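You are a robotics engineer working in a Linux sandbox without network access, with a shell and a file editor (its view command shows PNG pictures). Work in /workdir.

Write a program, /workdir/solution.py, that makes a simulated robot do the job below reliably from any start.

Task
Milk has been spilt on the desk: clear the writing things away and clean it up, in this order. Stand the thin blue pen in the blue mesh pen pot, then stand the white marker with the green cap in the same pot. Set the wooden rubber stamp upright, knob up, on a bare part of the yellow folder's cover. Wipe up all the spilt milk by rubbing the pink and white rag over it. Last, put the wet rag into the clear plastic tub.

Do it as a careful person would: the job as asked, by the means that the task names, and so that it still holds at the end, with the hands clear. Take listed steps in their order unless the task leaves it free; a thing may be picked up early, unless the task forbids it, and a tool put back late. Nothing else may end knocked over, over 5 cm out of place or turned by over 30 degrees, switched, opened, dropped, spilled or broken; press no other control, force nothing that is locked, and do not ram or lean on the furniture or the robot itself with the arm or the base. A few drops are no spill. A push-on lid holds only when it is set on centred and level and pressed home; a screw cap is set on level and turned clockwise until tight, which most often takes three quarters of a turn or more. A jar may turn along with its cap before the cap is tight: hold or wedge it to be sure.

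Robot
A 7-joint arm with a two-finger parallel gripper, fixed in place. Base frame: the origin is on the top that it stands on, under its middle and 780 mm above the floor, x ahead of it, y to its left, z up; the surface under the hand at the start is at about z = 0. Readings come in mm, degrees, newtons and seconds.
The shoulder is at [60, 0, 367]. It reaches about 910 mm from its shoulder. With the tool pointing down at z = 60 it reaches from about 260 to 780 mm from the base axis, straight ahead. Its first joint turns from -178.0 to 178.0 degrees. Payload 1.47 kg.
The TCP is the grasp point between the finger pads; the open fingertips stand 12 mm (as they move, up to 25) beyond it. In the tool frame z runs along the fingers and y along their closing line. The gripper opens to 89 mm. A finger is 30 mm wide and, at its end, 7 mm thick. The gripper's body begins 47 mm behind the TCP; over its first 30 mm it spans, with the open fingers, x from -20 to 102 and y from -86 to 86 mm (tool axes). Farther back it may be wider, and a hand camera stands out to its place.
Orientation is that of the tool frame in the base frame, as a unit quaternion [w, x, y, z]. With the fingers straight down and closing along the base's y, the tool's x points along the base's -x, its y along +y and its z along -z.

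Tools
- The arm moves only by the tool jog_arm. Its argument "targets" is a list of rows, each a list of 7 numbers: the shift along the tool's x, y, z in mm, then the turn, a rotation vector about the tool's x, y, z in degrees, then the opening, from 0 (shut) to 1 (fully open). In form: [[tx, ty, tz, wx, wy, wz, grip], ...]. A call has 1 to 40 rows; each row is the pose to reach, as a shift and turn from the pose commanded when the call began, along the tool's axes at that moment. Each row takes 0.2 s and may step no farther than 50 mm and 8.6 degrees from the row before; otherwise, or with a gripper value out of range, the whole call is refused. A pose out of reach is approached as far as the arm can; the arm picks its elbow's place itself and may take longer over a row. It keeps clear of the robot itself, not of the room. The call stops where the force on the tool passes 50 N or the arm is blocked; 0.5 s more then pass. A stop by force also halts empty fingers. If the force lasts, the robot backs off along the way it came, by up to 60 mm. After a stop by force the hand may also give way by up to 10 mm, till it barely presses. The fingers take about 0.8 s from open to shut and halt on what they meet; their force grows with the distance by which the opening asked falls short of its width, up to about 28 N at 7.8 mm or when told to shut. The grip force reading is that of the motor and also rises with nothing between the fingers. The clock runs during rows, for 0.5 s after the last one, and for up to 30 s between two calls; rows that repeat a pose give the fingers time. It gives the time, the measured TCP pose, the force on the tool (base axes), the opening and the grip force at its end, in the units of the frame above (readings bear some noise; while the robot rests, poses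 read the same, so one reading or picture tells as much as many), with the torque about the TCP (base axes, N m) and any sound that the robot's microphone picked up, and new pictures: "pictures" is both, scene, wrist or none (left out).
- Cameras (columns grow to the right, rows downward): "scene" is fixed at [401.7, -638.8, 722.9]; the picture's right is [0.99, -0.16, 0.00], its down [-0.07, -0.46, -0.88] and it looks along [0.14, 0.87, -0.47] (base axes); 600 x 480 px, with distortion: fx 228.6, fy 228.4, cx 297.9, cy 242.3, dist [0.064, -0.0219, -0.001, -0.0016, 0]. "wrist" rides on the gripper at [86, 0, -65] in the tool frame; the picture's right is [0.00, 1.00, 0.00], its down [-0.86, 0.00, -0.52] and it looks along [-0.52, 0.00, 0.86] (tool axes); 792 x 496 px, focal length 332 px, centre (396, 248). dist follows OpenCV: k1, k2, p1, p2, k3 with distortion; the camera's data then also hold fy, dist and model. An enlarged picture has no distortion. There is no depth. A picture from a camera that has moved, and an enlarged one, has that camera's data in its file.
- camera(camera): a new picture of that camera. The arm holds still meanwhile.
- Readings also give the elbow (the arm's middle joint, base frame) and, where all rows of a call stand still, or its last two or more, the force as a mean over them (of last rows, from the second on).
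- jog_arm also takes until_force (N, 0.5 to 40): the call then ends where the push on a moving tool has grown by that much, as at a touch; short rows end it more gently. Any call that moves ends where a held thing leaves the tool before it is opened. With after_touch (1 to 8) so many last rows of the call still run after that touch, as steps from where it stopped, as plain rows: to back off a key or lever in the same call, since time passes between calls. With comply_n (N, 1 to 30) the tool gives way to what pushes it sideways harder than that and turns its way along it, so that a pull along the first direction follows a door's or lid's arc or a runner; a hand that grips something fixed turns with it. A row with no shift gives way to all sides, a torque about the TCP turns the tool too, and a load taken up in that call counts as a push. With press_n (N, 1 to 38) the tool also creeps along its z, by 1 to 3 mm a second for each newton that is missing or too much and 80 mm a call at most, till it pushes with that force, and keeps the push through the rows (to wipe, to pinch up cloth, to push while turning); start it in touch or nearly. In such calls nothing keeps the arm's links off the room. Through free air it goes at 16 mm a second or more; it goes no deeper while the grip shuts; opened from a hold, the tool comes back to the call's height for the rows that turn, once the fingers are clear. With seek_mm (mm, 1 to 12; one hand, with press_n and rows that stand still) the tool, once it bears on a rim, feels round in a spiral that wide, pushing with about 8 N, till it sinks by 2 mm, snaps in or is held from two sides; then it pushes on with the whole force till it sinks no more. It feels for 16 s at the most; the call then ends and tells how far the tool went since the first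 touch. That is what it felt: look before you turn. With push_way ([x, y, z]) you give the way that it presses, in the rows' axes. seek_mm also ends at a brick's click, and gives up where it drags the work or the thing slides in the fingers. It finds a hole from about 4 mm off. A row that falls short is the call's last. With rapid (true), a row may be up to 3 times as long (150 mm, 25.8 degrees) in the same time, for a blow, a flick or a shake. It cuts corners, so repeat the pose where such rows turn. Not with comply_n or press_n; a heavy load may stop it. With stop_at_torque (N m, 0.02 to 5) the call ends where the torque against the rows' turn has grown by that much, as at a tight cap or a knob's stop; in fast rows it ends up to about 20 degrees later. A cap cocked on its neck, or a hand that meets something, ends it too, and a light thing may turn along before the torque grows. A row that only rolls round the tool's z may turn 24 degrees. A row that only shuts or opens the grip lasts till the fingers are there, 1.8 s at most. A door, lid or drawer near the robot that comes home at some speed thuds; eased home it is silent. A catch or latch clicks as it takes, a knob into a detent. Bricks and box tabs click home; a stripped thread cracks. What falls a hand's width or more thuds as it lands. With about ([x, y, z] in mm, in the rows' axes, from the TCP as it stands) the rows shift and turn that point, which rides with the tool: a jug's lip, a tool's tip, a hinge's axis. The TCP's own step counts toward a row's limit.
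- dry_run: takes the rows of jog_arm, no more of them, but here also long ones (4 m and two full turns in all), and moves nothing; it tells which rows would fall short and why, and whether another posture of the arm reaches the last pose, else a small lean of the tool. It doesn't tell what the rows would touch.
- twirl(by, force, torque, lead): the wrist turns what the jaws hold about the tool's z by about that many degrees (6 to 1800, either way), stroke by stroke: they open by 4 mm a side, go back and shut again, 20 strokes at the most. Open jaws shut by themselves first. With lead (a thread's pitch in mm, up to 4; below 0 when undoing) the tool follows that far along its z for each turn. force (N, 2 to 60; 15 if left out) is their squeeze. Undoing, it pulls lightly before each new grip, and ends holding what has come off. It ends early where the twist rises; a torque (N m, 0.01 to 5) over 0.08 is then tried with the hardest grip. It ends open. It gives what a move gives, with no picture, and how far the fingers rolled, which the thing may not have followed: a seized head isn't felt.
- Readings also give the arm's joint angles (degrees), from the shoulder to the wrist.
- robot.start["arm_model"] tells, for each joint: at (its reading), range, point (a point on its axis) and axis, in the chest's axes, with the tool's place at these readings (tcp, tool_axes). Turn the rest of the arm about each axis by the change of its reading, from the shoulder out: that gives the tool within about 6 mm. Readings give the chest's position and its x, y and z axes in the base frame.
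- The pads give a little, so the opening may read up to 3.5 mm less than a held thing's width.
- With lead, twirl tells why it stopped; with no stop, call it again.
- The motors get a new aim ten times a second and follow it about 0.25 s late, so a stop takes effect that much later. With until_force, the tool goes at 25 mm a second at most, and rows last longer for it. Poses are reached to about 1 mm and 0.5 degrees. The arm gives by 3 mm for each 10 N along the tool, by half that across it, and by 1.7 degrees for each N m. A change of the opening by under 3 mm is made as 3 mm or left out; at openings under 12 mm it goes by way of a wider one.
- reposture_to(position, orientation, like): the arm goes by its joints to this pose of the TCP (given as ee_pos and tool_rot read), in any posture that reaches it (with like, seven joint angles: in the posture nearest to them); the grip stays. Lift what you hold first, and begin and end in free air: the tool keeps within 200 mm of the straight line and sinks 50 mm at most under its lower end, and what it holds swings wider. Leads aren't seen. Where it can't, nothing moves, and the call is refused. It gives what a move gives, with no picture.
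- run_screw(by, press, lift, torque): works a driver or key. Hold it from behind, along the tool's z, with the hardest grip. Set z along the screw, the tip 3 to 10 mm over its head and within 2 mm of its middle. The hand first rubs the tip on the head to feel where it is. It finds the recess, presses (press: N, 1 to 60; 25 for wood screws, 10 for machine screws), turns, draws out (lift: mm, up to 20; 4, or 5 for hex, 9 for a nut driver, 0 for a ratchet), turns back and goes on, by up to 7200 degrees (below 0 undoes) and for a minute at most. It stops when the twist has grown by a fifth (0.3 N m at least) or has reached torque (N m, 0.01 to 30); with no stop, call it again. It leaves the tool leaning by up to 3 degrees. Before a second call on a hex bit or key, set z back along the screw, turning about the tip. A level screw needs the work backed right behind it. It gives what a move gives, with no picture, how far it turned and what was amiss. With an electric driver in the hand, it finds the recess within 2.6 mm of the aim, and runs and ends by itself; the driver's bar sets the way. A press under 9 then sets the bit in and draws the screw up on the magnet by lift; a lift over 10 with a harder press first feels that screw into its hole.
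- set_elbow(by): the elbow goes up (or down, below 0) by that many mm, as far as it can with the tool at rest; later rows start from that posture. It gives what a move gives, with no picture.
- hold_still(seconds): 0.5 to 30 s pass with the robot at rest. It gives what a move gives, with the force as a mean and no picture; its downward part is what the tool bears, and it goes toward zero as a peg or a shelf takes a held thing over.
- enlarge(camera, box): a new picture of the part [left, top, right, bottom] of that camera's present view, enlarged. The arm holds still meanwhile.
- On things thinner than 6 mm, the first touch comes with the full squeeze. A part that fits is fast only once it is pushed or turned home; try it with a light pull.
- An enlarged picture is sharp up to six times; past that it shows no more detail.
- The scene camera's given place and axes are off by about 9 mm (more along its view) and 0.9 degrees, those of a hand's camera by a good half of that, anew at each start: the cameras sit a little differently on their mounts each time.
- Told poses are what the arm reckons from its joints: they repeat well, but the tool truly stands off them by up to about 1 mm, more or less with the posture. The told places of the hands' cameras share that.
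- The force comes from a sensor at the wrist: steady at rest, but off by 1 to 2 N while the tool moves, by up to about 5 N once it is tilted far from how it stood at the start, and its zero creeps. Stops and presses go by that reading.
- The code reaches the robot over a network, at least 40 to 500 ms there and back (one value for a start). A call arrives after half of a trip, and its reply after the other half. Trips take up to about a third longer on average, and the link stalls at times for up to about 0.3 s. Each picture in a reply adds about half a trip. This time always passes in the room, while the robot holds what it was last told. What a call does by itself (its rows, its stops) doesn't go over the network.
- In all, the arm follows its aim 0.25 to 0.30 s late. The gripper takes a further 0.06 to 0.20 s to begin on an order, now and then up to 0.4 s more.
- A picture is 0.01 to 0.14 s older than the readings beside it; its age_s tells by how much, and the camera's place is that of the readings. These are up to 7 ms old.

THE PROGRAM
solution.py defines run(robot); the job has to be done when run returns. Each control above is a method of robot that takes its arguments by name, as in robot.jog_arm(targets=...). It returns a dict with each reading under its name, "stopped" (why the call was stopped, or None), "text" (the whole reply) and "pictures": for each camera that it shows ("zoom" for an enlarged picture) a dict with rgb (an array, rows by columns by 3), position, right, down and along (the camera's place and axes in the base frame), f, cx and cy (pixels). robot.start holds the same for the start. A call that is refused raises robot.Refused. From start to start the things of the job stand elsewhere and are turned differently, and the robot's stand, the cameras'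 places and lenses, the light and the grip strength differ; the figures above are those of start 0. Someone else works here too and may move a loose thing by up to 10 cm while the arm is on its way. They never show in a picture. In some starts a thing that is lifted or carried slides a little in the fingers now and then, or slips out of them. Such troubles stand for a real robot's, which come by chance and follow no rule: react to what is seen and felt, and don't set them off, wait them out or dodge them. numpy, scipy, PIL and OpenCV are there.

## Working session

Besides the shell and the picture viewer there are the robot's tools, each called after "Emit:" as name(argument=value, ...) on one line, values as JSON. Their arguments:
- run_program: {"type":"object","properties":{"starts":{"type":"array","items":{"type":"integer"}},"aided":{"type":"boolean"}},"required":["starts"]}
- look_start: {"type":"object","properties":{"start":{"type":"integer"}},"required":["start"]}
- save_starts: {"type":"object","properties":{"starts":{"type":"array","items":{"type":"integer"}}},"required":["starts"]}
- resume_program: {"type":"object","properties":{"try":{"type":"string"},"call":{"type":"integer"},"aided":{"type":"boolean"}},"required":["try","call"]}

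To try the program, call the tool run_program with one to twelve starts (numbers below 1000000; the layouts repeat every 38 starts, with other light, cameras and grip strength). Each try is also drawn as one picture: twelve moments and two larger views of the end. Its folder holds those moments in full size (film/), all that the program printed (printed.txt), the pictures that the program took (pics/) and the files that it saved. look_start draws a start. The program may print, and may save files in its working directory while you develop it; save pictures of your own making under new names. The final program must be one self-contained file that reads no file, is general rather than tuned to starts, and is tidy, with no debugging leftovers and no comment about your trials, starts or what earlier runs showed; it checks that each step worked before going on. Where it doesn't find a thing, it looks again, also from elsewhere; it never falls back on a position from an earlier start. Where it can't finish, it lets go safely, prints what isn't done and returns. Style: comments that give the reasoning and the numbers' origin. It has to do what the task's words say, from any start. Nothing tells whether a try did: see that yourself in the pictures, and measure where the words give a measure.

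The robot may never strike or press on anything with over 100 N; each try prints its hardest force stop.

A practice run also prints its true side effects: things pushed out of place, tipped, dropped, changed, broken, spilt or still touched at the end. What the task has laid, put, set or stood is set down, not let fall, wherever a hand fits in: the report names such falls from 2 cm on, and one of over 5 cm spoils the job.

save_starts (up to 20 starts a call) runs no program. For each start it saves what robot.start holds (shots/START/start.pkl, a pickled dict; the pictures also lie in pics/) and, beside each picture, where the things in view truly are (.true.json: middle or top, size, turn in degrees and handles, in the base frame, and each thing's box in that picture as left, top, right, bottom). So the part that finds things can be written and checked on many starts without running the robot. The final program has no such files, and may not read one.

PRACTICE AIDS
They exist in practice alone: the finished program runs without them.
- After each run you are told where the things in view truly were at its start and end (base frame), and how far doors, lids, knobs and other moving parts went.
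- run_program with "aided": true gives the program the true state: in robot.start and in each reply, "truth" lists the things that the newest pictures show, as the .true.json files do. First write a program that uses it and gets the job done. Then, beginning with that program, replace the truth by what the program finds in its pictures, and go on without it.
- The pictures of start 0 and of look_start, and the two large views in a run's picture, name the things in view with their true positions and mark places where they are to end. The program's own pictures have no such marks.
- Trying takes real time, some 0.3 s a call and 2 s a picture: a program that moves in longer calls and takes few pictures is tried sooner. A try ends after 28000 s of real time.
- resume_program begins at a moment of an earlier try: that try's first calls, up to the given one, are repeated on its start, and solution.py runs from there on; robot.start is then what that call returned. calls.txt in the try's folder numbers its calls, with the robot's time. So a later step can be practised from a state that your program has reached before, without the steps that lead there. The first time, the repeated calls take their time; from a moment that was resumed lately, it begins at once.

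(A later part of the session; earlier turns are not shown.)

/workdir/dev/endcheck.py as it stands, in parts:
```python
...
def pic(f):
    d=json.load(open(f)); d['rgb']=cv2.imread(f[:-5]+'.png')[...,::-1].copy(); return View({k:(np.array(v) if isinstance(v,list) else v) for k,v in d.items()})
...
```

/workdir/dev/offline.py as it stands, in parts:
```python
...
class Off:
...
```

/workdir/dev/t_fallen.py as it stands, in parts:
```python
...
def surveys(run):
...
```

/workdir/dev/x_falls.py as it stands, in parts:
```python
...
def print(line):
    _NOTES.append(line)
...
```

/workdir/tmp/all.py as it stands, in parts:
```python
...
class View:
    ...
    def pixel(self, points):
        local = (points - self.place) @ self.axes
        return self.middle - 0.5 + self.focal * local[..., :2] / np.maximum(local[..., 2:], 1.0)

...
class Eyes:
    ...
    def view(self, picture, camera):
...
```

Emit:
run_program(starts=[5072,5073,5074,5075,5076,5077,5078,5079,5080,5081])

```text
start 5072: the program ran to its end; ended at 478 s after 256 calls; force stops 0; side effects: none; picture: runs/052_start5072/film.png
truly, at the start (base frame, mm): pen middle [684.0, -102.0, 5.0], turned 159.0 degrees; pen pot middle [488.0, -84.0, 49.0], turned -126.0 degrees; marker pen middle [593.0, 86.0, 9.0], turned 95.0 degrees; rubber stamp middle [197.0, -19.0, 39.0], turned 115.0 degrees; yellow folder middle [603.0, 370.0, 25.0], turned 6.0 degrees; pink rag middle [867.0, 219.0, 8.0], its own corners [[801.0, 137.0, 1.0], [923.0, 185.0, 1.0], [942.0, 296.0, 5.0], [790.0, 297.0, 1.0]], 46% lying open; clear tub middle [500.0, 70.0, 30.0], turned 0.0 degrees; computer case middle [325.0, 544.0, 145.0], turned -5.0 degrees; far lead connector middle [401.0, 349.0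, 9.0], turned -92.0 degrees; top paper sheet middle [535.0, 339.0, 26.0], its own corners [[449.0, 224.0, 14.0], [644.0, 244.0, 16.0], [622.0, 454.0, 37.0], [427.0, 433.0, 35.0]], 100% lying open; middle paper sheet middle [535.0, 340.0, 26.0], its own corners [[452.0, 222.0, 14.0], [646.0, 248.0, 17.0], [617.0, 458.0, 37.0], [423.0, 431.0, 35.0]], 100% lying open; near video lead plug middle [369.0, 337.0, 8.0], turned -98.0 degrees; bottom paper sheet middle [537.0, 338.0, 25.0], its own corners [[446.0, 226.0, 14.0], [642.0, 239.0, 15.0], [628.0, 450.0, 36.0], [432.0, 436.0, 35.0]], 100% lying open; far lead plug middle [375.0, 429.0, 20.0], turned 150.0 degrees; video lead middle [496.0, 307.0, 4.0]; near lead plug middle [317.0, 259.0, 20.0], turned 125.0 degrees
truly, at the end (base frame, mm): pen middle [485.0, -109.0, 72.0], turned 101.0 degrees; pen pot middle [488.0, -84.0, 49.0], turned -126.0 degrees; marker pen middle [481.0, -85.0, 66.0], turned 29.0 degrees; rubber stamp middle [728.0, 317.0, 62.0], turned -57.0 degrees; yellow folder middle [603.0, 370.0, 25.0], turned 6.0 degrees; pink rag middle [498.0, 52.0, 23.0], its own corners [[540.0, 67.0, 5.0], [461.0, 51.0, 5.0], [484.0, 64.0, 5.0], [456.0, 37.0, 17.0]], 15% lying open; clear tub middle [500.0, 70.0, 30.0], turned 0.0 degrees; near power lead middle [296.0, 236.0, 6.0]; near lead plug middle [317.0, 259.0, 20.0], turned 125.0 degrees; crumpled plastic bag middle [312.0, 246.0, 4.0], its own corners [[209.0, 159.0, 7.0], [398.0, 169.0, 0.0], [416.0, 330.0, 1.0], [216.0, 328.0, 0.0]], 80% lying open; near lead connector middle [282.0, 304.0, 9.0], turned -84.0 degrees; small bubble wrap scrap middle [255.0, 315.0, 18.0], its own corners [[240.0, 261.0, 10.0], [308.0, 296.0, 29.0], [269.0, 368.0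, 7.0], [202.0, 331.0, 3.0]], 95% lying open; near video lead plug middle [369.0, 337.0, 8.0], turned -98.0 degrees; video lead middle [496.0, 307.0, 4.0]; far lead connector middle [401.0, 349.0, 9.0], turned -92.0 degrees; top paper sheet middle [535.0, 339.0, 26.0], its own corners [[449.0, 224.0, 14.0], [644.0, 244.0, 16.0], [622.0, 454.0, 37.0], [427.0, 433.0, 36.0]], 100% lying open
truly, parts that move: computer power button slides from 0 (shut) to 2 (open) mm: -0 at the start, -0 to -0 on the way, -0 at the end; lower blue folder cover turns from 0 (shut) to 178 (open) degrees: -0 at the start, -0 to -0 on the way, -0 at the end; upper blue folder cover turns from 0 (shut) to 178 (open) degrees: -0 at the start, -0 to -0 on the way, -0 at the end; yellow folder cover turns from 0 (shut) to 178 (open) degrees: -0 at the start, -0 to -0 on the way, -0 at the end; socket one switch turns from -11 (shut) to 11 (open) degrees: -11 at the start, -11 to -11 on the way, -11 at the end; right monitor screen turns from 0 (shut) to 16 (open) degrees: -0 at the start, -0 to -0 on the way, -0 at the end; number pad zero key slides from 0 (shut) to 3 (open) mm: -0 at the start, -0 to -0 on the way, -0 at the end; down key slides from 0 (shut) to 3 (open) mm: -0 at the start, -0 to -0 on the way, -0 at the end
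The job is done.

start 5073: the program ran to its end; ended at 439 s after 260 calls; force stops 0; side effects: none; picture: runs/052_start5073/film.png
truly, at the start (base frame, mm): pen middle [502.0, -589.0, 5.0], turned -40.0 degrees; pen pot middle [226.0, -353.0, 49.0], turned 49.0 degrees; marker pen middle [533.0, -378.0, 9.0], turned 133.0 degrees; rubber stamp middle [155.0, -184.0, 39.0], turned -118.0 degrees; yellow folder middle [653.0, -129.0, 25.0], turned -39.0 degrees; pink rag middle [732.0, -422.0, 8.0], its own corners [[628.0, -434.0, 1.0], [748.0, -486.0, 1.0], [840.0, -421.0, 5.0], [733.0, -313.0, 1.0]], 46% lying open; clear tub middle [359.0, -385.0, 30.0], turned -41.0 degrees
truly, at the end (base frame, mm): pen middle [218.0, -355.0, 62.0], turned 54.0 degrees; pen pot middle [226.0, -353.0, 49.0], turned 49.0 degrees; marker pen middle [227.0, -366.0, 68.0], turned -132.0 degrees; rubber stamp middle [704.0, -254.0, 62.0], turned 22.0 degrees; yellow folder middle [653.0, -129.0, 25.0], turned -39.0 degrees; pink rag middle [356.0, -391.0, 23.0], its own corners [[324.0, -409.0, 5.0], [390.0, -397.0, 5.0], [334.0, -367.0, 5.0], [328.0, -370.0, 9.0]], 14% lying open; clear tub middle [359.0, -385.0, 30.0], turned -41.0 degrees; near power lead middle [341.0, -7.0, 6.0]; near lead plug middle [372.0, -6.0, 20.0], turned 80.0 degrees; crumpled plastic bag middle [359.0, -11.0, 4.0], its own corners [[225.0, 0.0, 7.0], [365.0, -126.0, 0.0], [492.0, -26.0, 1.0], [350.0, 114.0, 0.0]], 80% lying open; video lead middle [533.0, -98.0, 4.0]; near lead connector middle [379.0, 52.0, 9.0], turned -129.0 degrees; near video lead plug middle [464.0, 13.0, 8.0], turned -143.0 degrees; top paper sheet middle [583.0, -104.0, 26.0], its own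 corners [[440.0, -124.0, 14.0], [593.0, -247.0, 16.0], [725.0, -83.0, 37.0], [573.0, 40.0, 36.0]], 100% lying open; bottom paper sheet middle [583.0, -105.0, 25.0], its own corners [[440.0, -121.0, 14.0], [588.0, -249.0, 15.0], [726.0, -90.0, 36.0], [579.0, 39.0, 35.0]], 100% lying open; middle paper sheet middle [583.0, -102.0, 26.0], its own corners [[441.0, -127.0, 14.0], [597.0, -246.0, 17.0], [725.0, -77.0, 37.0], [569.0, 41.0, 35.0]], 100% lying open
truly, parts that move: computer power button slides from 0 (shut) to 2 (open) mm: -0 at the start, -0 to -0 on the way, -0 at the end; lower blue folder cover turns from 0 (shut) to 178 (open) degrees: -0 at the start, -0 to -0 on the way, -0 at the end; upper blue folder cover turns from 0 (shut) to 178 (open) degrees: -0 at the start, -0 to -0 on the way, -0 at the end; yellow folder cover turns from 0 (shut) to 178 (open) degrees: -0 at the start, -0 to -0 on the way, -0 at the end; right ctrl key slides from 0 (shut) to 3 (open) mm: -0 at the start, -0 to 0.3 on the way, 0 at the end; left key slides from 0 (shut) to 3 (open) mm: -0 at the start, -0 to -0 on the way, -0 at the end; down key slides from 0 (shut) to 3 (open) mm: -0 at the start, -0 to -0 on the way, -0 at the end; right shift key slides from 0 (shut) to 3 (open) mm: -0 at the start, -0 to -0 on the way, -0 at the end
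The job is done.

start 5074: the program ran to its end; ended at 448 s after 280 calls; force stops 0; side effects: none; picture: runs/052_start5074/film.png
truly, at the start (base frame, mm): pen middle [821.0, -83.0, 5.0], turned 67.0 degrees; pen pot middle [623.0, 21.0, 49.0], turned -15.0 degrees; marker pen middle [605.0, 95.0, 9.0], turned 0.0 degrees; rubber stamp middle [353.0, -74.0, 39.0], turned 24.0 degrees; yellow folder middle [553.0, 370.0, 25.0], turned 6.0 degrees; pink rag middle [817.0, 219.0, 8.0], its own corners [[751.0, 137.0, 1.0], [873.0, 185.0, 1.0], [892.0, 296.0, 5.0], [740.0, 297.0, 1.0]], 46% lying open; clear tub middle [450.0, 70.0, 30.0], turned 0.0 degrees; computer case middle [275.0, 544.0, 145.0], turned -5.0 degrees; top paper sheet middle [485.0, 339.0, 26.0], its own corners [[399.0, 224.0, 14.0], [594.0, 244.0, 16.0], [572.0, 454.0, 37.0], [377.0, 433.0, 35.0]], 100% lying open; middle paper sheet middle [485.0, 340.0, 26.0], its own corners [[402.0, 222.0, 14.0], [596.0, 248.0, 17.0], [567.0, 458.0, 37.0], [373.0, 431.0, 35.0]], 100% lying open; bottom paper sheet middle [487.0, 338.0, 25.0], its own corners [[396.0, 226.0, 14.0], [592.0, 239.0, 15.0], [578.0, 450.0, 36.0], [382.0, 436.0, 35.0]], 100% lying open; far lead connector middle [351.0, 349.0, 9.0], turned -92.0 degrees; near video lead plug middle [319.0, 337.0, 8.0], turned -98.0 degrees; video lead middle [446.0, 307.0, 4.0]; yellow folder cover middle [553.0, 371.0, 27.0], turned to -0.0 degrees (shut 0.0, open 178.0); far lead plug middle [325.0, 429.0, 20.0], turned 150.0 degrees
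truly, at the end (base frame, mm): pen middle [628.0, -5.0, 73.0], turned 121.0 degrees; pen pot middle [623.0, 21.0, 49.0], turned -15.0 degrees; marker pen middle [619.0, 12.0, 67.0], turned 84.0 degrees; rubber stamp middle [668.0, 319.0, 62.0], turned 25.0 degrees; yellow folder middle [553.0, 370.0, 25.0], turned 6.0 degrees; pink rag middle [444.0, 53.0, 23.0], its own corners [[462.0, 30.0, 5.0], [479.0, 66.0, 5.0], [413.0, 74.0, 5.0], [413.0, 73.0, 10.0]], 16% lying open; clear tub middle [449.0, 70.0, 30.0], turned 0.0 degrees; near power lead middle [246.0, 236.0, 6.0]; near lead plug middle [267.0, 259.0, 20.0], turned 125.0 degrees; crumpled plastic bag middle [262.0, 246.0, 4.0], its own corners [[159.0, 159.0, 7.0], [348.0, 169.0, 0.0], [366.0, 330.0, 1.0], [166.0, 328.0, 0.0]], 80% lying open; video lead middle [446.0, 307.0, 4.0]; near lead connector middle [232.0, 304.0, 9.0], turned -84.0 degrees; near video lead plug middle [319.0, 337.0, 8.0], turned -98.0 degrees; top paper sheet middle [485.0, 339.0, 26.0], its own corners [[399.0, 224.0, 14.0], [594.0, 244.0, 16.0], [572.0, 454.0, 37.0], [377.0, 433.0, 36.0]], 100% lying open; bottom paper sheet middle [487.0, 338.0, 25.0], its own corners [[396.0, 226.0, 14.0], [592.0, 239.0, 15.0], [578.0, 449.0, 36.0], [382.0, 436.0, 35.0]], 100% lying open; middle paper sheet middle [484.0, 340.0, 26.0], its own corners [[402.0, 222.0, 14.0], [596.0, 249.0, 17.0], [567.0, 458.0, 37.0], [373.0, 431.0, 35.0]], 100% lying open
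truly, parts that move: yellow folder cover turns from 0 (shut) to 178 (open) degrees: -0 at the start, -0 to -0 on the way, -0 at the end; right monitor screen turns from 0 (shut) to 16 (open) degrees: -0 at the start, -0 to -0 on the way, -0 at the end; computer power button slides from 0 (shut) to 2 (open) mm: -0 at the start, -0 to -0 on the way, -0 at the end; lower blue folder cover turns from 0 (shut) to 178 (open) degrees: -0 at the start, -0 to -0 on the way, -0 at the end; upper blue folder cover turns from 0 (shut) to 178 (open) degrees: -0 at the start, -0 to -0 on the way, -0 at the end; number pad zero key slides from 0 (shut) to 3 (open) mm: -0 at the start, -0 to -0 on the way, -0 at the end; pgdn key slides from 0 (shut) to 3 (open) mm: -0 at the start, -0 to -0 on the way, -0 at the end; left key slides from 0 (shut) to 3 (open) mm: -0 at the start, -0 to -0 on the way, -0 at the end
Trying again: the arm was stopped: stopped in row 5: the held thing left the tool; the commanded pose is now the measured one
The job is done.

start 5075: the program ran to its end; ended at 447 s after 269 calls; force stops 0; side effects: none; picture: runs/052_start5075/film.png
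truly, at the start (base frame, mm): pen middle [687.0, -86.0, 5.0], turned -61.0 degrees; pen pot middle [414.0, -69.0, 49.0], turned -1.0 degrees; marker pen middle [492.0, 109.0, 9.0], turned -81.0 degrees; rubber stamp middle [553.0, -38.0, 39.0], turned 49.0 degrees; yellow folder middle [553.0, 370.0, 25.0], turned 6.0 degrees; pink rag middle [817.0, 219.0, 8.0], its own corners [[751.0, 137.0, 1.0], [873.0, 185.0, 1.0], [892.0, 296.0, 5.0], [740.0, 297.0, 1.0]], 46% lying open; clear tub middle [348.0, 74.0, 30.0], turned 89.0 degrees
truly, at the end (base frame, mm): pen middle [406.0, -68.0, 62.0], turned 34.0 degrees; pen pot middle [414.0, -69.0, 49.0], turned -1.0 degrees; marker pen middle [429.0, -81.0, 72.0], turned 46.0 degrees; rubber stamp middle [655.0, 312.0, 61.0], turned 63.0 degrees; yellow folder middle [553.0, 370.0, 25.0], turned 6.0 degrees; pink rag middle [350.0, 68.0, 21.0], its own corners [[349.0, 94.0, 5.0], [296.0, 102.0, 10.0], [334.0, 63.0, 5.0], [343.0, 35.0, 5.0]], 18% lying open; clear tub middle [348.0, 74.0, 30.0], turned 89.0 degrees; near power lead middle [246.0, 236.0, 6.0]; near lead plug middle [267.0, 259.0, 20.0], turned 125.0 degrees; crumpled plastic bag middle [262.0, 246.0, 4.0], its own corners [[159.0, 159.0, 7.0], [348.0, 169.0, 0.0], [366.0, 330.0, 1.0], [166.0, 328.0, 0.0]], 80% lying open; video lead middle [446.0, 307.0, 4.0]; near lead connector middle [232.0, 304.0, 9.0], turned -84.0 degrees; near video lead plug middle [319.0, 337.0, 8.0], turned -98.0 degrees; top paper sheet middle [486.0, 339.0, 26.0], its own corners [[399.0, 224.0, 14.0], [594.0, 244.0, 16.0], [572.0, 454.0, 37.0], [377.0, 433.0, 36.0]], 100% lying open; bottom paper sheet middle [487.0, 338.0, 25.0], its own corners [[396.0, 226.0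, 14.0], [592.0, 239.0, 15.0], [577.0, 450.0, 36.0], [382.0, 436.0, 35.0]], 100% lying open; middle paper sheet middle [485.0, 340.0, 26.0], its own corners [[402.0, 222.0, 14.0], [596.0, 248.0, 17.0], [567.0, 458.0, 37.0], [373.0, 431.0, 35.0]], 100% lying open
truly, parts that move: computer power button slides from 0 (shut) to 2 (open) mm: -0 at the start, -0 to -0 on the way, -0 at the end; lower blue folder cover turns from 0 (shut) to 178 (open) degrees: -0 at the start, -0 to -0 on the way, -0 at the end; upper blue folder cover turns from 0 (shut) to 178 (open) degrees: -0 at the start, -0 to -0 on the way, -0 at the end; yellow folder cover turns from 0 (shut) to 178 (open) degrees: -0 at the start, -0 to -0 on the way, -0 at the end; down key slides from 0 (shut) to 3 (open) mm: -0 at the start, -0 to -0 on the way, -0 at the end; up key slides from 0 (shut) to 3 (open) mm: -0 at the start, -0 to -0 on the way, -0 at the end; right shift key slides from 0 (shut) to 3 (open) mm: -0 at the start, -0 to -0 on the way, -0 at the end; left key slides from 0 (shut) to 3 (open) mm: -0 at the start, -0 to -0 on the way, -0 at the end
The job is done.

start 5076: the program ran to its end; ended at 404 s after 268 calls; force stops 0; side effects: none; picture: runs/052_start5076/film.png
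truly, at the start (base frame, mm): pen middle [735.0, -91.0, 5.0], turned 162.0 degrees; pen pot middle [474.0, -77.0, 49.0], turned -7.0 degrees; marker pen middle [629.0, 85.0, 9.0], turned -47.0 degrees; rubber stamp middle [364.0, -41.0, 39.0], turned 101.0 degrees; yellow folder middle [553.0, 370.0, 25.0], turned 6.0 degrees; pink rag middle [817.0, 219.0, 8.0], its own corners [[751.0, 137.0, 1.0], [873.0, 185.0, 1.0], [892.0, 296.0, 5.0], [740.0, 297.0, 1.0]], 46% lying open; clear tub middle [470.0, 87.0, 30.0], turned -74.0 degrees; computer case middle [275.0, 544.0, 145.0], turned -5.0 degrees; top paper sheet middle [485.0, 339.0, 26.0], its own corners [[399.0, 224.0, 14.0], [594.0, 244.0, 16.0], [572.0, 454.0, 37.0], [377.0, 433.0, 35.0]], 100% lying open; middle paper sheet middle [485.0, 340.0, 26.0], its own corners [[402.0, 222.0, 14.0], [596.0, 248.0, 17.0], [567.0, 458.0, 37.0], [373.0, 431.0, 35.0]], 100% lying open; bottom paper sheet middle [487.0, 338.0, 25.0], its own corners [[396.0, 226.0, 14.0], [592.0, 239.0, 15.0], [578.0, 450.0, 36.0], [382.0, 436.0, 35.0]], 100% lying open; far lead connector middle [351.0, 349.0, 9.0], turned -92.0 degrees; video lead middle [446.0, 307.0, 4.0]; yellow folder cover middle [553.0, 371.0, 27.0], turned to -0.0 degrees (shut 0.0, open 178.0); near video lead plug middle [319.0, 337.0, 8.0], turned -98.0 degrees; upper blue folder cover middle [555.0, 339.0, 21.0], turned to -0.0 degrees (shut 0.0, open 178.0)
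truly, at the end (base frame, mm): pen middle [469.0, -102.0, 73.0], turned -94.0 degrees; pen pot middle [474.0, -77.0, 49.0], turned -7.0 degrees; marker pen middle [479.0, -90.0, 70.0], turned -73.0 degrees; rubber stamp middle [673.0, 320.0, 62.0], turned -171.0 degrees; yellow folder middle [553.0, 370.0, 25.0], turned 6.0 degrees; pink rag middle [473.0, 93.0, 22.0], its own corners [[491.0, 130.0, 5.0], [477.0, 90.0, 5.0], [467.0, 88.0, 5.0], [511.0, 67.0, 5.0]], 15% lying open; clear tub middle [470.0, 87.0, 30.0], turned -74.0 degrees; near power lead middle [246.0, 236.0, 6.0]; near lead plug middle [267.0, 259.0, 20.0], turned 125.0 degrees; crumpled plastic bag middle [262.0, 246.0, 4.0], its own corners [[159.0, 159.0, 7.0], [348.0, 169.0, 0.0], [366.0, 330.0, 1.0], [166.0, 328.0, 0.0]], 80% lying open; video lead middle [446.0, 307.0, 4.0]; near lead connector middle [232.0, 304.0, 9.0], turned -84.0 degrees; near video lead plug middle [319.0, 337.0, 8.0], turned -98.0 degrees; top paper sheet middle [486.0, 339.0, 26.0], its own corners [[399.0, 224.0, 14.0], [594.0, 244.0, 16.0], [572.0, 454.0, 37.0], [377.0, 433.0, 35.0]], 100% lying open; bottom paper sheet middle [487.0, 338.0, 25.0], its own corners [[396.0, 226.0, 14.0], [592.0, 239.0, 15.0], [578.0, 449.0, 36.0], [382.0, 436.0, 35.0]], 100% lying open; middle paper sheet middle [485.0, 340.0, 26.0], its own corners [[402.0, 222.0, 14.0], [596.0, 248.0, 17.0], [567.0, 457.0, 37.0], [373.0, 431.0, 35.0]], 100% lying open
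truly, parts that move: yellow folder cover turns from 0 (shut) to 178 (open) degrees: -0 at the start, -0 to -0 on the way, -0 at the end; upper blue folder cover turns from 0 (shut) to 178 (open) degrees: -0 at the start, -0 to -0 on the way, -0 at the end; right monitor screen turns from 0 (shut) to 16 (open) degrees: -0 at the start, -0 to -0 on the way, -0 at the end; computer power button slides from 0 (shut) to 2 (open) mm: -0 at the start, -0 to -0 on the way, -0 at the end; lower blue folder cover turns from 0 (shut) to 178 (open) degrees: -0 at the start, -0 to -0 on the way, -0 at the end; right ctrl key slides from 0 (shut) to 3 (open) mm: -0 at the start, -0 to 0.5 on the way, 0 at the end; right shift key slides from 0 (shut) to 3 (open) mm: -0 at the start, -0 to -0 on the way, -0 at the end; left key slides from 0 (shut) to 3 (open) mm: -0 at the start, -0 to -0 on the way, -0 at the end
The job is done.

start 5077: the program ran to its end; ended at 622 s after 348 calls; force stops 0; side effects: none; picture: runs/052_start5077/film.png
truly, at the start (base frame, mm): pen middle [805.0, -41.0, 5.0], turned 162.0 degrees; pen pot middle [641.0, -38.0, 49.0], turned -173.0 degrees; marker pen middle [588.0, 103.0, 9.0], turned -77.0 degrees; rubber stamp middle [174.0, 9.0, 39.0], turned 106.0 degrees; yellow folder middle [553.0, 370.0, 25.0], turned 6.0 degrees; pink rag middle [817.0, 219.0, 8.0], its own corners [[751.0, 137.0, 1.0], [873.0, 185.0, 1.0], [892.0, 296.0, 5.0], [740.0, 297.0, 1.0]], 46% lying open; clear tub middle [339.0, -19.0, 30.0], turned -14.0 degrees
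truly, at the end (base frame, mm): pen middle [641.0, -64.0, 74.0], turned -89.0 degrees; pen pot middle [641.0, -38.0, 49.0], turned -173.0 degrees; marker pen middle [582.0, 102.0, 68.0], turned 99.0 degrees; rubber stamp middle [174.0, 9.0, 39.0], turned 106.0 degrees; yellow folder middle [553.0, 370.0, 25.0], turned 6.0 degrees; pink rag middle [817.0, 219.0, 8.0], its own corners [[751.0, 137.0, 1.0], [873.0, 185.0, 1.0], [892.0, 296.0, 5.0], [740.0, 297.0, 1.0]], 46% lying open; clear tub middle [339.0, -19.0, 30.0], turned -14.0 degrees
truly, parts that move: computer power button slides from 0 (shut) to 2 (open) mm: -0 at the start, -0 to -0 on the way, -0 at the end; lower blue folder cover turns from 0 (shut) to 178 (open) degrees: -0 at the start, -0 to -0 on the way, -0 at the end; upper blue folder cover turns from 0 (shut) to 178 (open) degrees: -0 at the start, -0 to -0 on the way, -0 at the end; yellow folder cover turns from 0 (shut) to 178 (open) degrees: -0 at the start, -0 to -0 on the way, -0 at the end; down key slides from 0 (shut) to 3 (open) mm: -0 at the start, -0 to -0 on the way, -0 at the end; right key slides from 0 (shut) to 3 (open) mm: -0 at the start, -0 to -0 on the way, -0 at the end; left key slides from 0 (shut) to 3 (open) mm: -0 at the start, -0 to -0 on the way, -0 at the end; number pad zero key slides from 0 (shut) to 3 (open) mm: -0 at the start, -0 to -0 on the way, -0 at the end
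Trying again: the arm was stopped: stopped in row 10: the held thing left the tool; the commanded pose is now the measured one
Trying again: the marker is nowhere to be seen
Trying again: the marker is nowhere to be seen
Trying again: the marker is nowhere to be seen
Trying again: the marker is nowhere to be seen
Trying again: the marker is nowhere to be seen
Trying again: the marker is nowhere to be seen
Trying again: the marker is nowhere to be seen
Trying again: the marker is nowhere to be seen
Trying again: the marker is nowhere to be seen
Not done: stand the marker in the pot; set the stamp on the folder; wipe up the milk; put the rag into the tub

start 5078: the program ran to its end; ended at 475 s after 315 calls; force stops 0; side effects: none; picture: runs/052_start5078/film.png
truly, at the start (base frame, mm): pen middle [827.0, -62.0, 5.0], turned -30.0 degrees; pen pot middle [526.0, -84.0, 49.0], turned 28.0 degrees; marker pen middle [698.0, 37.0, 9.0], turned 62.0 degrees; rubber stamp middle [340.0, -50.0, 39.0], turned 23.0 degrees; yellow folder middle [603.0, 370.0, 25.0], turned 6.0 degrees; pink rag middle [867.0, 219.0, 8.0], its own corners [[801.0, 137.0, 1.0], [923.0, 185.0, 1.0], [942.0, 296.0, 5.0], [790.0, 297.0, 1.0]], 46% lying open; clear tub middle [302.0, 61.0, 30.0], turned -87.0 degrees
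truly, at the end (base frame, mm): pen middle [504.0, -71.0, 73.0], turned -23.0 degrees; pen pot middle [526.0, -84.0, 49.0], turned 29.0 degrees; marker pen middle [527.0, -70.0, 68.0], turned 87.0 degrees; rubber stamp middle [706.0, 314.0, 62.0], turned 25.0 degrees; yellow folder middle [603.0, 370.0, 25.0], turned 6.0 degrees; pink rag middle [290.0, 56.0, 22.0], its own corners [[270.0, 39.0, 9.0], [294.0, 38.0, 5.0], [291.0, 77.0, 5.0], [277.0, 84.0, 7.0]], 16% lying open; clear tub middle [302.0, 61.0, 30.0], turned -87.0 degrees; near power lead middle [296.0, 236.0, 6.0]; near lead plug middle [317.0, 259.0, 20.0], turned 125.0 degrees; crumpled plastic bag middle [312.0, 246.0, 4.0], its own corners [[209.0, 159.0, 7.0], [398.0, 169.0, 0.0], [416.0, 330.0, 1.0], [216.0, 328.0, 0.0]], 80% lying open; near lead connector middle [282.0, 304.0, 9.0], turned -84.0 degrees; small bubble wrap scrap middle [255.0, 315.0, 18.0], its own corners [[240.0, 261.0, 10.0], [308.0, 296.0, 29.0], [269.0, 368.0, 7.0], [202.0, 331.0, 3.0]], 95% lying open; near video lead plug middle [369.0, 337.0, 8.0], turned -98.0 degrees; video lead middle [496.0, 307.0, 4.0]; far lead connector middle [401.0, 349.0, 9.0], turned -92.0 degrees; top paper sheet middle [536.0, 339.0, 26.0], its own corners [[449.0, 224.0, 14.0], [644.0, 244.0, 16.0], [622.0, 454.0, 37.0], [427.0, 433.0, 36.0]], 100% lying open
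truly, parts that move: computer power button slides from 0 (shut) to 2 (open) mm: -0 at the start, -0 to -0 on the way, -0 at the end; lower blue folder cover turns from 0 (shut) to 178 (open) degrees: -0 at the start, -0 to -0 on the way, -0 at the end; upper blue folder cover turns from 0 (shut) to 178 (open) degrees: -0 at the start, -0 to -0 on the way, -0 at the end; yellow folder cover turns from 0 (shut) to 178 (open) degrees: -0 at the start, -0 to -0 on the way, -0 at the end; left key slides from 0 (shut) to 3 (open) mm: -0 at the start, -0 to -0 on the way, -0 at the end; right ctrl key slides from 0 (shut) to 3 (open) mm: -0 at the start, -0 to -0 on the way, 0 at the end; down key slides from 0 (shut) to 3 (open) mm: -0 at the start, -0 to -0 on the way, -0 at the end; right key slides from 0 (shut) to 3 (open) mm: -0 at the start, -0 to -0 on the way, -0 at the end
Trying again: the arm was stopped: stopped in row 4: the held thing left the tool; the commanded pose is now the measured one
The job is done.

start 5079: the program ran to its end; ended at 506 s after 314 calls; force stops 0; side effects: none; picture: runs/052_start5079/film.png
truly, at the start (base frame, mm): pen middle [668.0, -74.0, 5.0], turned 111.0 degrees; pen pot middle [530.0, -74.0, 49.0], turned -21.0 degrees; marker pen middle [644.0, 113.0, 9.0], turned -57.0 degrees; rubber stamp middle [429.0, -83.0, 39.0], turned 70.0 degrees; yellow folder middle [553.0, 370.0, 25.0], turned 6.0 degrees; pink rag middle [817.0, 219.0, 8.0], its own corners [[751.0, 137.0, 1.0], [873.0, 185.0, 1.0], [892.0, 296.0, 5.0], [740.0, 297.0, 1.0]], 46% lying open; clear tub middle [276.0, 68.0, 30.0], turned 101.0 degrees; top paper sheet middle [485.0, 339.0, 26.0], its own corners [[399.0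, 224.0, 14.0], [594.0, 244.0, 16.0], [572.0, 454.0, 37.0], [377.0, 433.0, 35.0]], 100% lying open; middle paper sheet middle [485.0, 340.0, 26.0], its own corners [[402.0, 222.0, 14.0], [596.0, 248.0, 17.0], [567.0, 458.0, 37.0], [373.0, 431.0, 35.0]], 100% lying open; bottom paper sheet middle [487.0, 338.0, 25.0], its own corners [[396.0, 226.0, 14.0], [592.0, 239.0, 15.0], [578.0, 450.0, 36.0], [382.0, 436.0, 35.0]], 100% lying open; video lead middle [446.0, 307.0, 4.0]; near lead plug middle [267.0, 259.0, 20.0], turned 125.0 degrees; near video lead plug middle [319.0, 337.0, 8.0], turned -98.0 degrees; far lead connector middle [351.0, 349.0, 9.0], turned -92.0 degrees; crumpled plastic bag middle [262.0, 246.0, 4.0], its own corners [[159.0, 159.0, 7.0], [348.0, 169.0, 0.0], [366.0, 330.0, 1.0], [166.0, 328.0, 0.0]], 80% lying open; near power lead middle [246.0, 236.0, 6.0]
truly, at the end (base frame, mm): pen middle [536.0, -74.0, 62.0], turned -176.0 degrees; pen pot middle [530.0, -74.0, 49.0], turned -21.0 degrees; marker pen middle [517.0, -57.0, 72.0], turned -136.0 degrees; rubber stamp middle [682.0, 317.0, 62.0], turned 86.0 degrees; yellow folder middle [553.0, 370.0, 25.0], turned 6.0 degrees; pink rag middle [264.0, 73.0, 24.0], its own corners [[243.0, 51.0, 5.0], [289.0, 54.0, 10.0], [278.0, 110.0, 5.0], [243.0, 87.0, 5.0]], 14% lying open; clear tub middle [276.0, 68.0, 30.0], turned 101.0 degrees; near power lead middle [246.0, 236.0, 6.0]; near lead plug middle [267.0, 259.0, 20.0], turned 125.0 degrees; crumpled plastic bag middle [262.0, 246.0, 4.0], its own corners [[159.0, 159.0, 7.0], [348.0, 169.0, 0.0], [366.0, 330.0, 1.0], [166.0, 328.0, 0.0]], 80% lying open; video lead middle [446.0, 307.0, 4.0]; near lead connector middle [232.0,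 304.0, 9.0], turned -84.0 degrees; near video lead plug middle [319.0, 337.0, 8.0], turned -98.0 degrees; top paper sheet middle [485.0, 339.0, 26.0], its own corners [[399.0, 224.0, 14.0], [594.0, 244.0, 16.0], [572.0, 454.0, 37.0], [377.0, 433.0, 36.0]], 100% lying open; bottom paper sheet middle [487.0, 337.0, 25.0], its own corners [[396.0, 226.0, 14.0], [592.0, 239.0, 15.0], [578.0, 449.0, 36.0], [382.0, 436.0, 35.0]], 100% lying open; middle paper sheet middle [484.0, 340.0, 26.0], its own corners [[402.0, 222.0, 14.0], [596.0, 249.0, 17.0], [567.0, 458.0, 37.0], [373.0, 431.0, 35.0]], 100% lying open
truly, parts that move: computer power button slides from 0 (shut) to 2 (open) mm: -0 at the start, -0 to -0 on the way, -0 at the end; lower blue folder cover turns from 0 (shut) to 178 (open) degrees: -0 at the start, -0 to -0 on the way, -0 at the end; upper blue folder cover turns from 0 (shut) to 178 (open) degrees: -0 at the start, -0 to -0 on the way, -0 at the end; yellow folder cover turns from 0 (shut) to 178 (open) degrees: -0 at the start, -0 to -0 on the way, -0 at the end; left key slides from 0 (shut) to 3 (open) mm: -0 at the start, -0 to -0 on the way, -0 at the end; right key slides from 0 (shut) to 3 (open) mm: -0 at the start, -0 to -0 on the way, -0 at the end; number pad zero key slides from 0 (shut) to 3 (open) mm: -0 at the start, -0 to -0 on the way, -0 at the end; down key slides from 0 (shut) to 3 (open) mm: -0 at the start, -0 to -0 on the way, -0 at the end
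Trying again: the tub is no longer where it was
Trying again: the pen doesn't touch down where it should
Trying again: the arm was stopped: stopped in row 13: the held thing left the tool; the commanded pose is now the measured one
The job is done.

start 5080: the program ran to its end; ended at 387 s after 246 calls; force stops 0; side effects: none; picture: runs/052_start5080/film.png
truly, at the start (base frame, mm): pen middle [646.0, -43.0, 5.0], turned -105.0 degrees; pen pot middle [500.0, -88.0, 49.0], turned 136.0 degrees; marker pen middle [557.0, 101.0, 9.0], turned -90.0 degrees; rubber stamp middle [220.0, -38.0, 39.0], turned -39.0 degrees; yellow folder middle [553.0, 370.0, 25.0], turned 6.0 degrees; pink rag middle [817.0, 219.0, 8.0], its own corners [[751.0, 137.0, 1.0], [873.0, 185.0, 1.0], [892.0, 296.0, 5.0], [740.0, 297.0, 1.0]], 46% lying open; clear tub middle [450.0, 70.0, 30.0], turned 0.0 degrees; top paper sheet middle [485.0, 339.0, 26.0], its own corners [[399.0, 224.0, 14.0], [594.0, 244.0, 16.0], [572.0, 454.0, 37.0], [377.0, 433.0, 35.0]], 100% lying open; middle paper sheet middle [485.0, 340.0, 26.0], its own corners [[402.0, 222.0, 14.0], [596.0, 248.0, 17.0], [567.0, 458.0, 37.0], [373.0, 431.0, 35.0]], 100% lying open; bottom paper sheet middle [487.0, 338.0, 25.0], its own corners [[396.0, 226.0, 14.0], [592.0, 239.0, 15.0], [578.0, 450.0, 36.0], [382.0, 436.0, 35.0]], 100% lying open; video lead middle [446.0, 307.0, 4.0]; near lead plug middle [267.0, 259.0, 20.0], turned 125.0 degrees; upper blue folder cover middle [555.0, 339.0, 21.0], turned to -0.0 degrees (shut 0.0, open 178.0); lower blue folder cover middle [562.0, 324.0, 16.0], turned to -0.0 degrees (shut 0.0, open 178.0); upper blue folder middle [556.0, 338.0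, 19.0], turned 4.0 degrees; near video lead plug middle [319.0, 337.0, 8.0], turned -98.0 degrees
truly, at the end (base frame, mm): pen middle [480.0, -71.0, 74.0], turned -46.0 degrees; pen pot middle [500.0, -88.0, 49.0], turned 136.0 degrees; marker pen middle [489.0, -92.0, 68.0], turned -172.0 degrees; rubber stamp middle [669.0, 316.0, 62.0], turned 101.0 degrees; yellow folder middle [553.0, 370.0, 25.0], turned 6.0 degrees; pink rag middle [459.0, 73.0, 20.0], its own corners [[418.0, 63.0, 9.0], [422.0, 52.0, 5.0], [481.0, 52.0, 5.0], [477.0, 76.0, 5.0]], 18% lying open; clear tub middle [450.0, 70.0, 30.0], turned 0.0 degrees; near power lead middle [246.0, 236.0, 6.0]; near lead plug middle [267.0, 259.0, 20.0], turned 125.0 degrees; crumpled plastic bag middle [262.0, 246.0, 4.0], its own corners [[159.0, 159.0, 7.0], [348.0, 169.0, 0.0], [366.0, 330.0, 1.0], [166.0, 328.0, 0.0]], 80% lying open; video lead middle [446.0, 307.0, 4.0]; near lead connector middle [232.0, 304.0, 9.0], turned -84.0 degrees; near video lead plug middle [319.0, 337.0, 8.0], turned -98.0 degrees; top paper sheet middle [486.0, 339.0, 26.0], its own corners [[399.0, 224.0, 14.0], [594.0, 244.0, 16.0], [572.0, 454.0, 37.0], [377.0, 433.0, 36.0]], 100% lying open; bottom paper sheet middle [487.0, 338.0, 25.0], its own corners [[396.0, 226.0, 14.0], [592.0, 239.0, 15.0], [577.0, 450.0, 36.0], [382.0, 436.0, 35.0]], 100% lying open; middle paper sheet middle [485.0, 340.0, 26.0], its own corners [[402.0, 222.0, 14.0], [596.0, 248.0, 17.0], [567.0, 458.0, 37.0], [373.0, 431.0, 35.0]], 100% lying open
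truly, parts that move: upper blue folder cover turns from 0 (shut) to 178 (open) degrees: -0 at the start, -0 to -0 on the way, -0 at the end; lower blue folder cover turns from 0 (shut) to 178 (open) degrees: -0 at the start, -0 to -0 on the way, -0 at the end; computer power button slides from 0 (shut) to 2 (open) mm: -0 at the start, -0 to -0 on the way, -0 at the end; yellow folder cover turns from 0 (shut) to 178 (open) degrees: -0 at the start, -0 to -0 on the way, -0 at the end; down key slides from 0 (shut) to 3 (open) mm: -0 at the start, -0 to -0 on the way, -0 at the end; up key slides from 0 (shut) to 3 (open) mm: -0 at the start, -0 to -0 on the way, -0 at the end; left key slides from 0 (shut) to 3 (open) mm: -0 at the start, -0 to -0 on the way, -0 at the end; right monitor screen turns from 0 (shut) to 16 (open) degrees: -0 at the start, -0 to -0 on the way, -0 at the end
The job is done.

start 5081: the program ran to its end; ended at 459 s after 274 calls; force stops 0; side effects: none; picture: runs/052_start5081/film.png
truly, at the start (base frame, mm): pen middle [747.0, -76.0, 5.0], turned 146.0 degrees; pen pot middle [605.0, -65.0, 49.0], turned 0.0 degrees; marker pen middle [713.0, 102.0, 9.0], turned 77.0 degrees; rubber stamp middle [345.0, -20.0, 39.0], turned -10.0 degrees; yellow folder middle [603.0, 370.0, 25.0], turned 6.0 degrees; pink rag middle [867.0, 219.0, 8.0], its own corners [[801.0, 137.0, 1.0], [923.0, 185.0, 1.0], [942.0, 296.0, 5.0], [790.0, 297.0, 1.0]], 46% lying open; clear tub middle [500.0, 70.0, 30.0], turned 0.0 degrees; near power lead middle [296.0, 236.0, 6.0]; near lead plug middle [317.0, 259.0, 20.0], turned 125.0 degrees; crumpled plastic bag middle [312.0, 246.0, 4.0], its own corners [[209.0, 159.0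, 7.0], [398.0, 169.0, 0.0], [416.0, 330.0, 1.0], [216.0, 328.0, 0.0]], 80% lying open; video lead middle [496.0, 307.0, 4.0]; top paper sheet middle [535.0, 339.0, 26.0], its own corners [[449.0, 224.0, 14.0], [644.0, 244.0, 16.0], [622.0, 454.0, 37.0], [427.0, 433.0, 35.0]], 100% lying open; bottom paper sheet middle [537.0, 338.0, 25.0], its own corners [[446.0, 226.0, 14.0], [642.0, 239.0, 15.0], [628.0, 450.0, 36.0], [432.0, 436.0, 35.0]], 100% lying open; middle paper sheet middle [535.0, 340.0, 26.0], its own corners [[452.0, 222.0, 14.0], [646.0, 248.0, 17.0], [617.0, 458.0, 37.0], [423.0, 431.0, 35.0]], 100% lying open; near video lead plug middle [369.0, 337.0, 8.0], turned -98.0 degrees; lower blue folder cover middle [612.0, 324.0, 16.0], turned to -0.0 degrees (shut 0.0, open 178.0)
truly, at the end (base frame, mm): pen middle [604.0, -91.0, 74.0], turned 80.0 degrees; pen pot middle [605.0, -65.0, 49.0], turned 0.0 degrees; marker pen middle [606.0, -45.0, 72.0], turned 93.0 degrees; rubber stamp middle [698.0, 312.0, 61.0], turned 63.0 degrees; yellow folder middle [603.0, 370.0, 25.0], turned 6.0 degrees; pink rag middle [502.0, 60.0, 18.0], its own corners [[547.0, 38.0, 5.0], [535.0, 69.0, 5.0], [504.0, 63.0, 6.0], [460.0, 22.0, 5.0]], 19% lying open; clear tub middle [500.0, 70.0, 30.0], turned 0.0 degrees; near power lead middle [296.0, 236.0, 6.0]; near lead plug middle [317.0, 259.0, 20.0], turned 125.0 degrees; crumpled plastic bag middle [312.0, 246.0, 4.0], its own corners [[209.0, 159.0, 7.0], [398.0, 169.0, 0.0], [416.0, 330.0, 1.0], [216.0, 328.0, 0.0]], 80% lying open; near lead connector middle [282.0, 304.0, 9.0], turned -84.0 degrees; small bubble wrap scrap middle [255.0, 315.0, 18.0], its own corners [[240.0, 261.0, 10.0], [308.0, 296.0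, 29.0], [269.0, 368.0, 7.0], [202.0, 331.0, 3.0]], 95% lying open; near video lead plug middle [369.0, 337.0, 8.0], turned -98.0 degrees; video lead middle [496.0, 307.0, 4.0]; far lead connector middle [401.0, 349.0, 9.0], turned -92.0 degrees; top paper sheet middle [536.0, 339.0, 26.0], its own corners [[449.0, 224.0, 14.0], [644.0, 244.0, 16.0], [622.0, 454.0, 37.0], [427.0, 433.0, 36.0]], 100% lying open
truly, parts that move: lower blue folder cover turns from 0 (shut) to 178 (open) degrees: -0 at the start, -0 to -0 on the way, -0 at the end; computer power button slides from 0 (shut) to 2 (open) mm: -0 at the start, -0 to -0 on the way, -0 at the end; upper blue folder cover turns from 0 (shut) to 178 (open) degrees: -0 at the start, -0 to -0 on the way, -0 at the end; yellow folder cover turns from 0 (shut) to 178 (open) degrees: -0 at the start, -0 to -0 on the way, -0 at the end; left key slides from 0 (shut) to 3 (open) mm: -0 at the start, -0 to -0 on the way, -0 at the end; down key slides from 0 (shut) to 3 (open) mm: -0 at the start, -0 to -0 on the way, -0 at the end; right key slides from 0 (shut) to 3 (open) mm: -0 at the start, -0 to -0 on the way, -0 at the end; number pad zero key slides from 0 (shut) to 3 (open) mm: -0 at the start, -0 to -0 on the way, -0 at the end
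The job is done.
```

```bash
cd /workdir; LAST=9 python dev/endcheck.py '052_*'; python - <<'EOF'
import cv2
im=cv2.imread('/workdir/tmp/b.png'); cv2.imwrite('/workdir/tmp/b.png',cv2.resize(im,None,fx=.75,fy=.75,interpolation=cv2.INTER_AREA))
EOF
cat > tmp/c5077.py <<'EOF'
import sys,re
sys.path.insert(0,'/workdir/dev')
from t_fallen import *
rows=[]
for run,c,k in (('052_start5077',[582,102,68],1),('049_start518',[520,21,68],5)):
    sv,pre=surveys(run); o=Off(run,pre+sv[0]); print(sv)
    for n in sv[k]+sv[k+1]:
        v=o.view(n); p=v.pixel(np.array(c,float))
        im=cv2.getRectSubPix(pic(run,n)['rgb'],(110,110),(float(p[0]),float(p[1])))
        rows.append(cv2.resize(im,(220,220),interpolation=cv2.INTER_CUBIC)[...,::-1])
cv2.imwrite('tmp/a.png',np.vstack([np.hstack(rows[i:i+6]) for i in range(0,24,6)]))
EOF
python tmp/c5077.py
```

```text
[[7, 9, 13, 16, 19, 22], [120, 122, 126, 128, 131, 134], [152, 154, 157, 160, 163, 165], [183, 185, 188, 191, 194, 196], [214, 216, 219, 221, 224, 226], [244, 246, 249, 251, 254, 257], [274, 276, 279, 282, 285, 287], [304, 306, 309, 311, 315, 317], [334, 336, 339, 341, 344, 346], [363, 365, 369, 371, 374, 376]]
[[8, 10, 14, 16, 20, 22], [54, 57, 60, 63, 66, 69], [95, 97, 101, 103, 106, 109], [140, 142, 145, 147, 151, 153], [188, 190, 193, 195, 198, 201], [230, 232, 235, 237, 240, 242], [260, 262, 265, 267, 270, 272], [289, 293, 296, 298, 301, 303], [320, 322, 326, 328, 331, 333]]
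```

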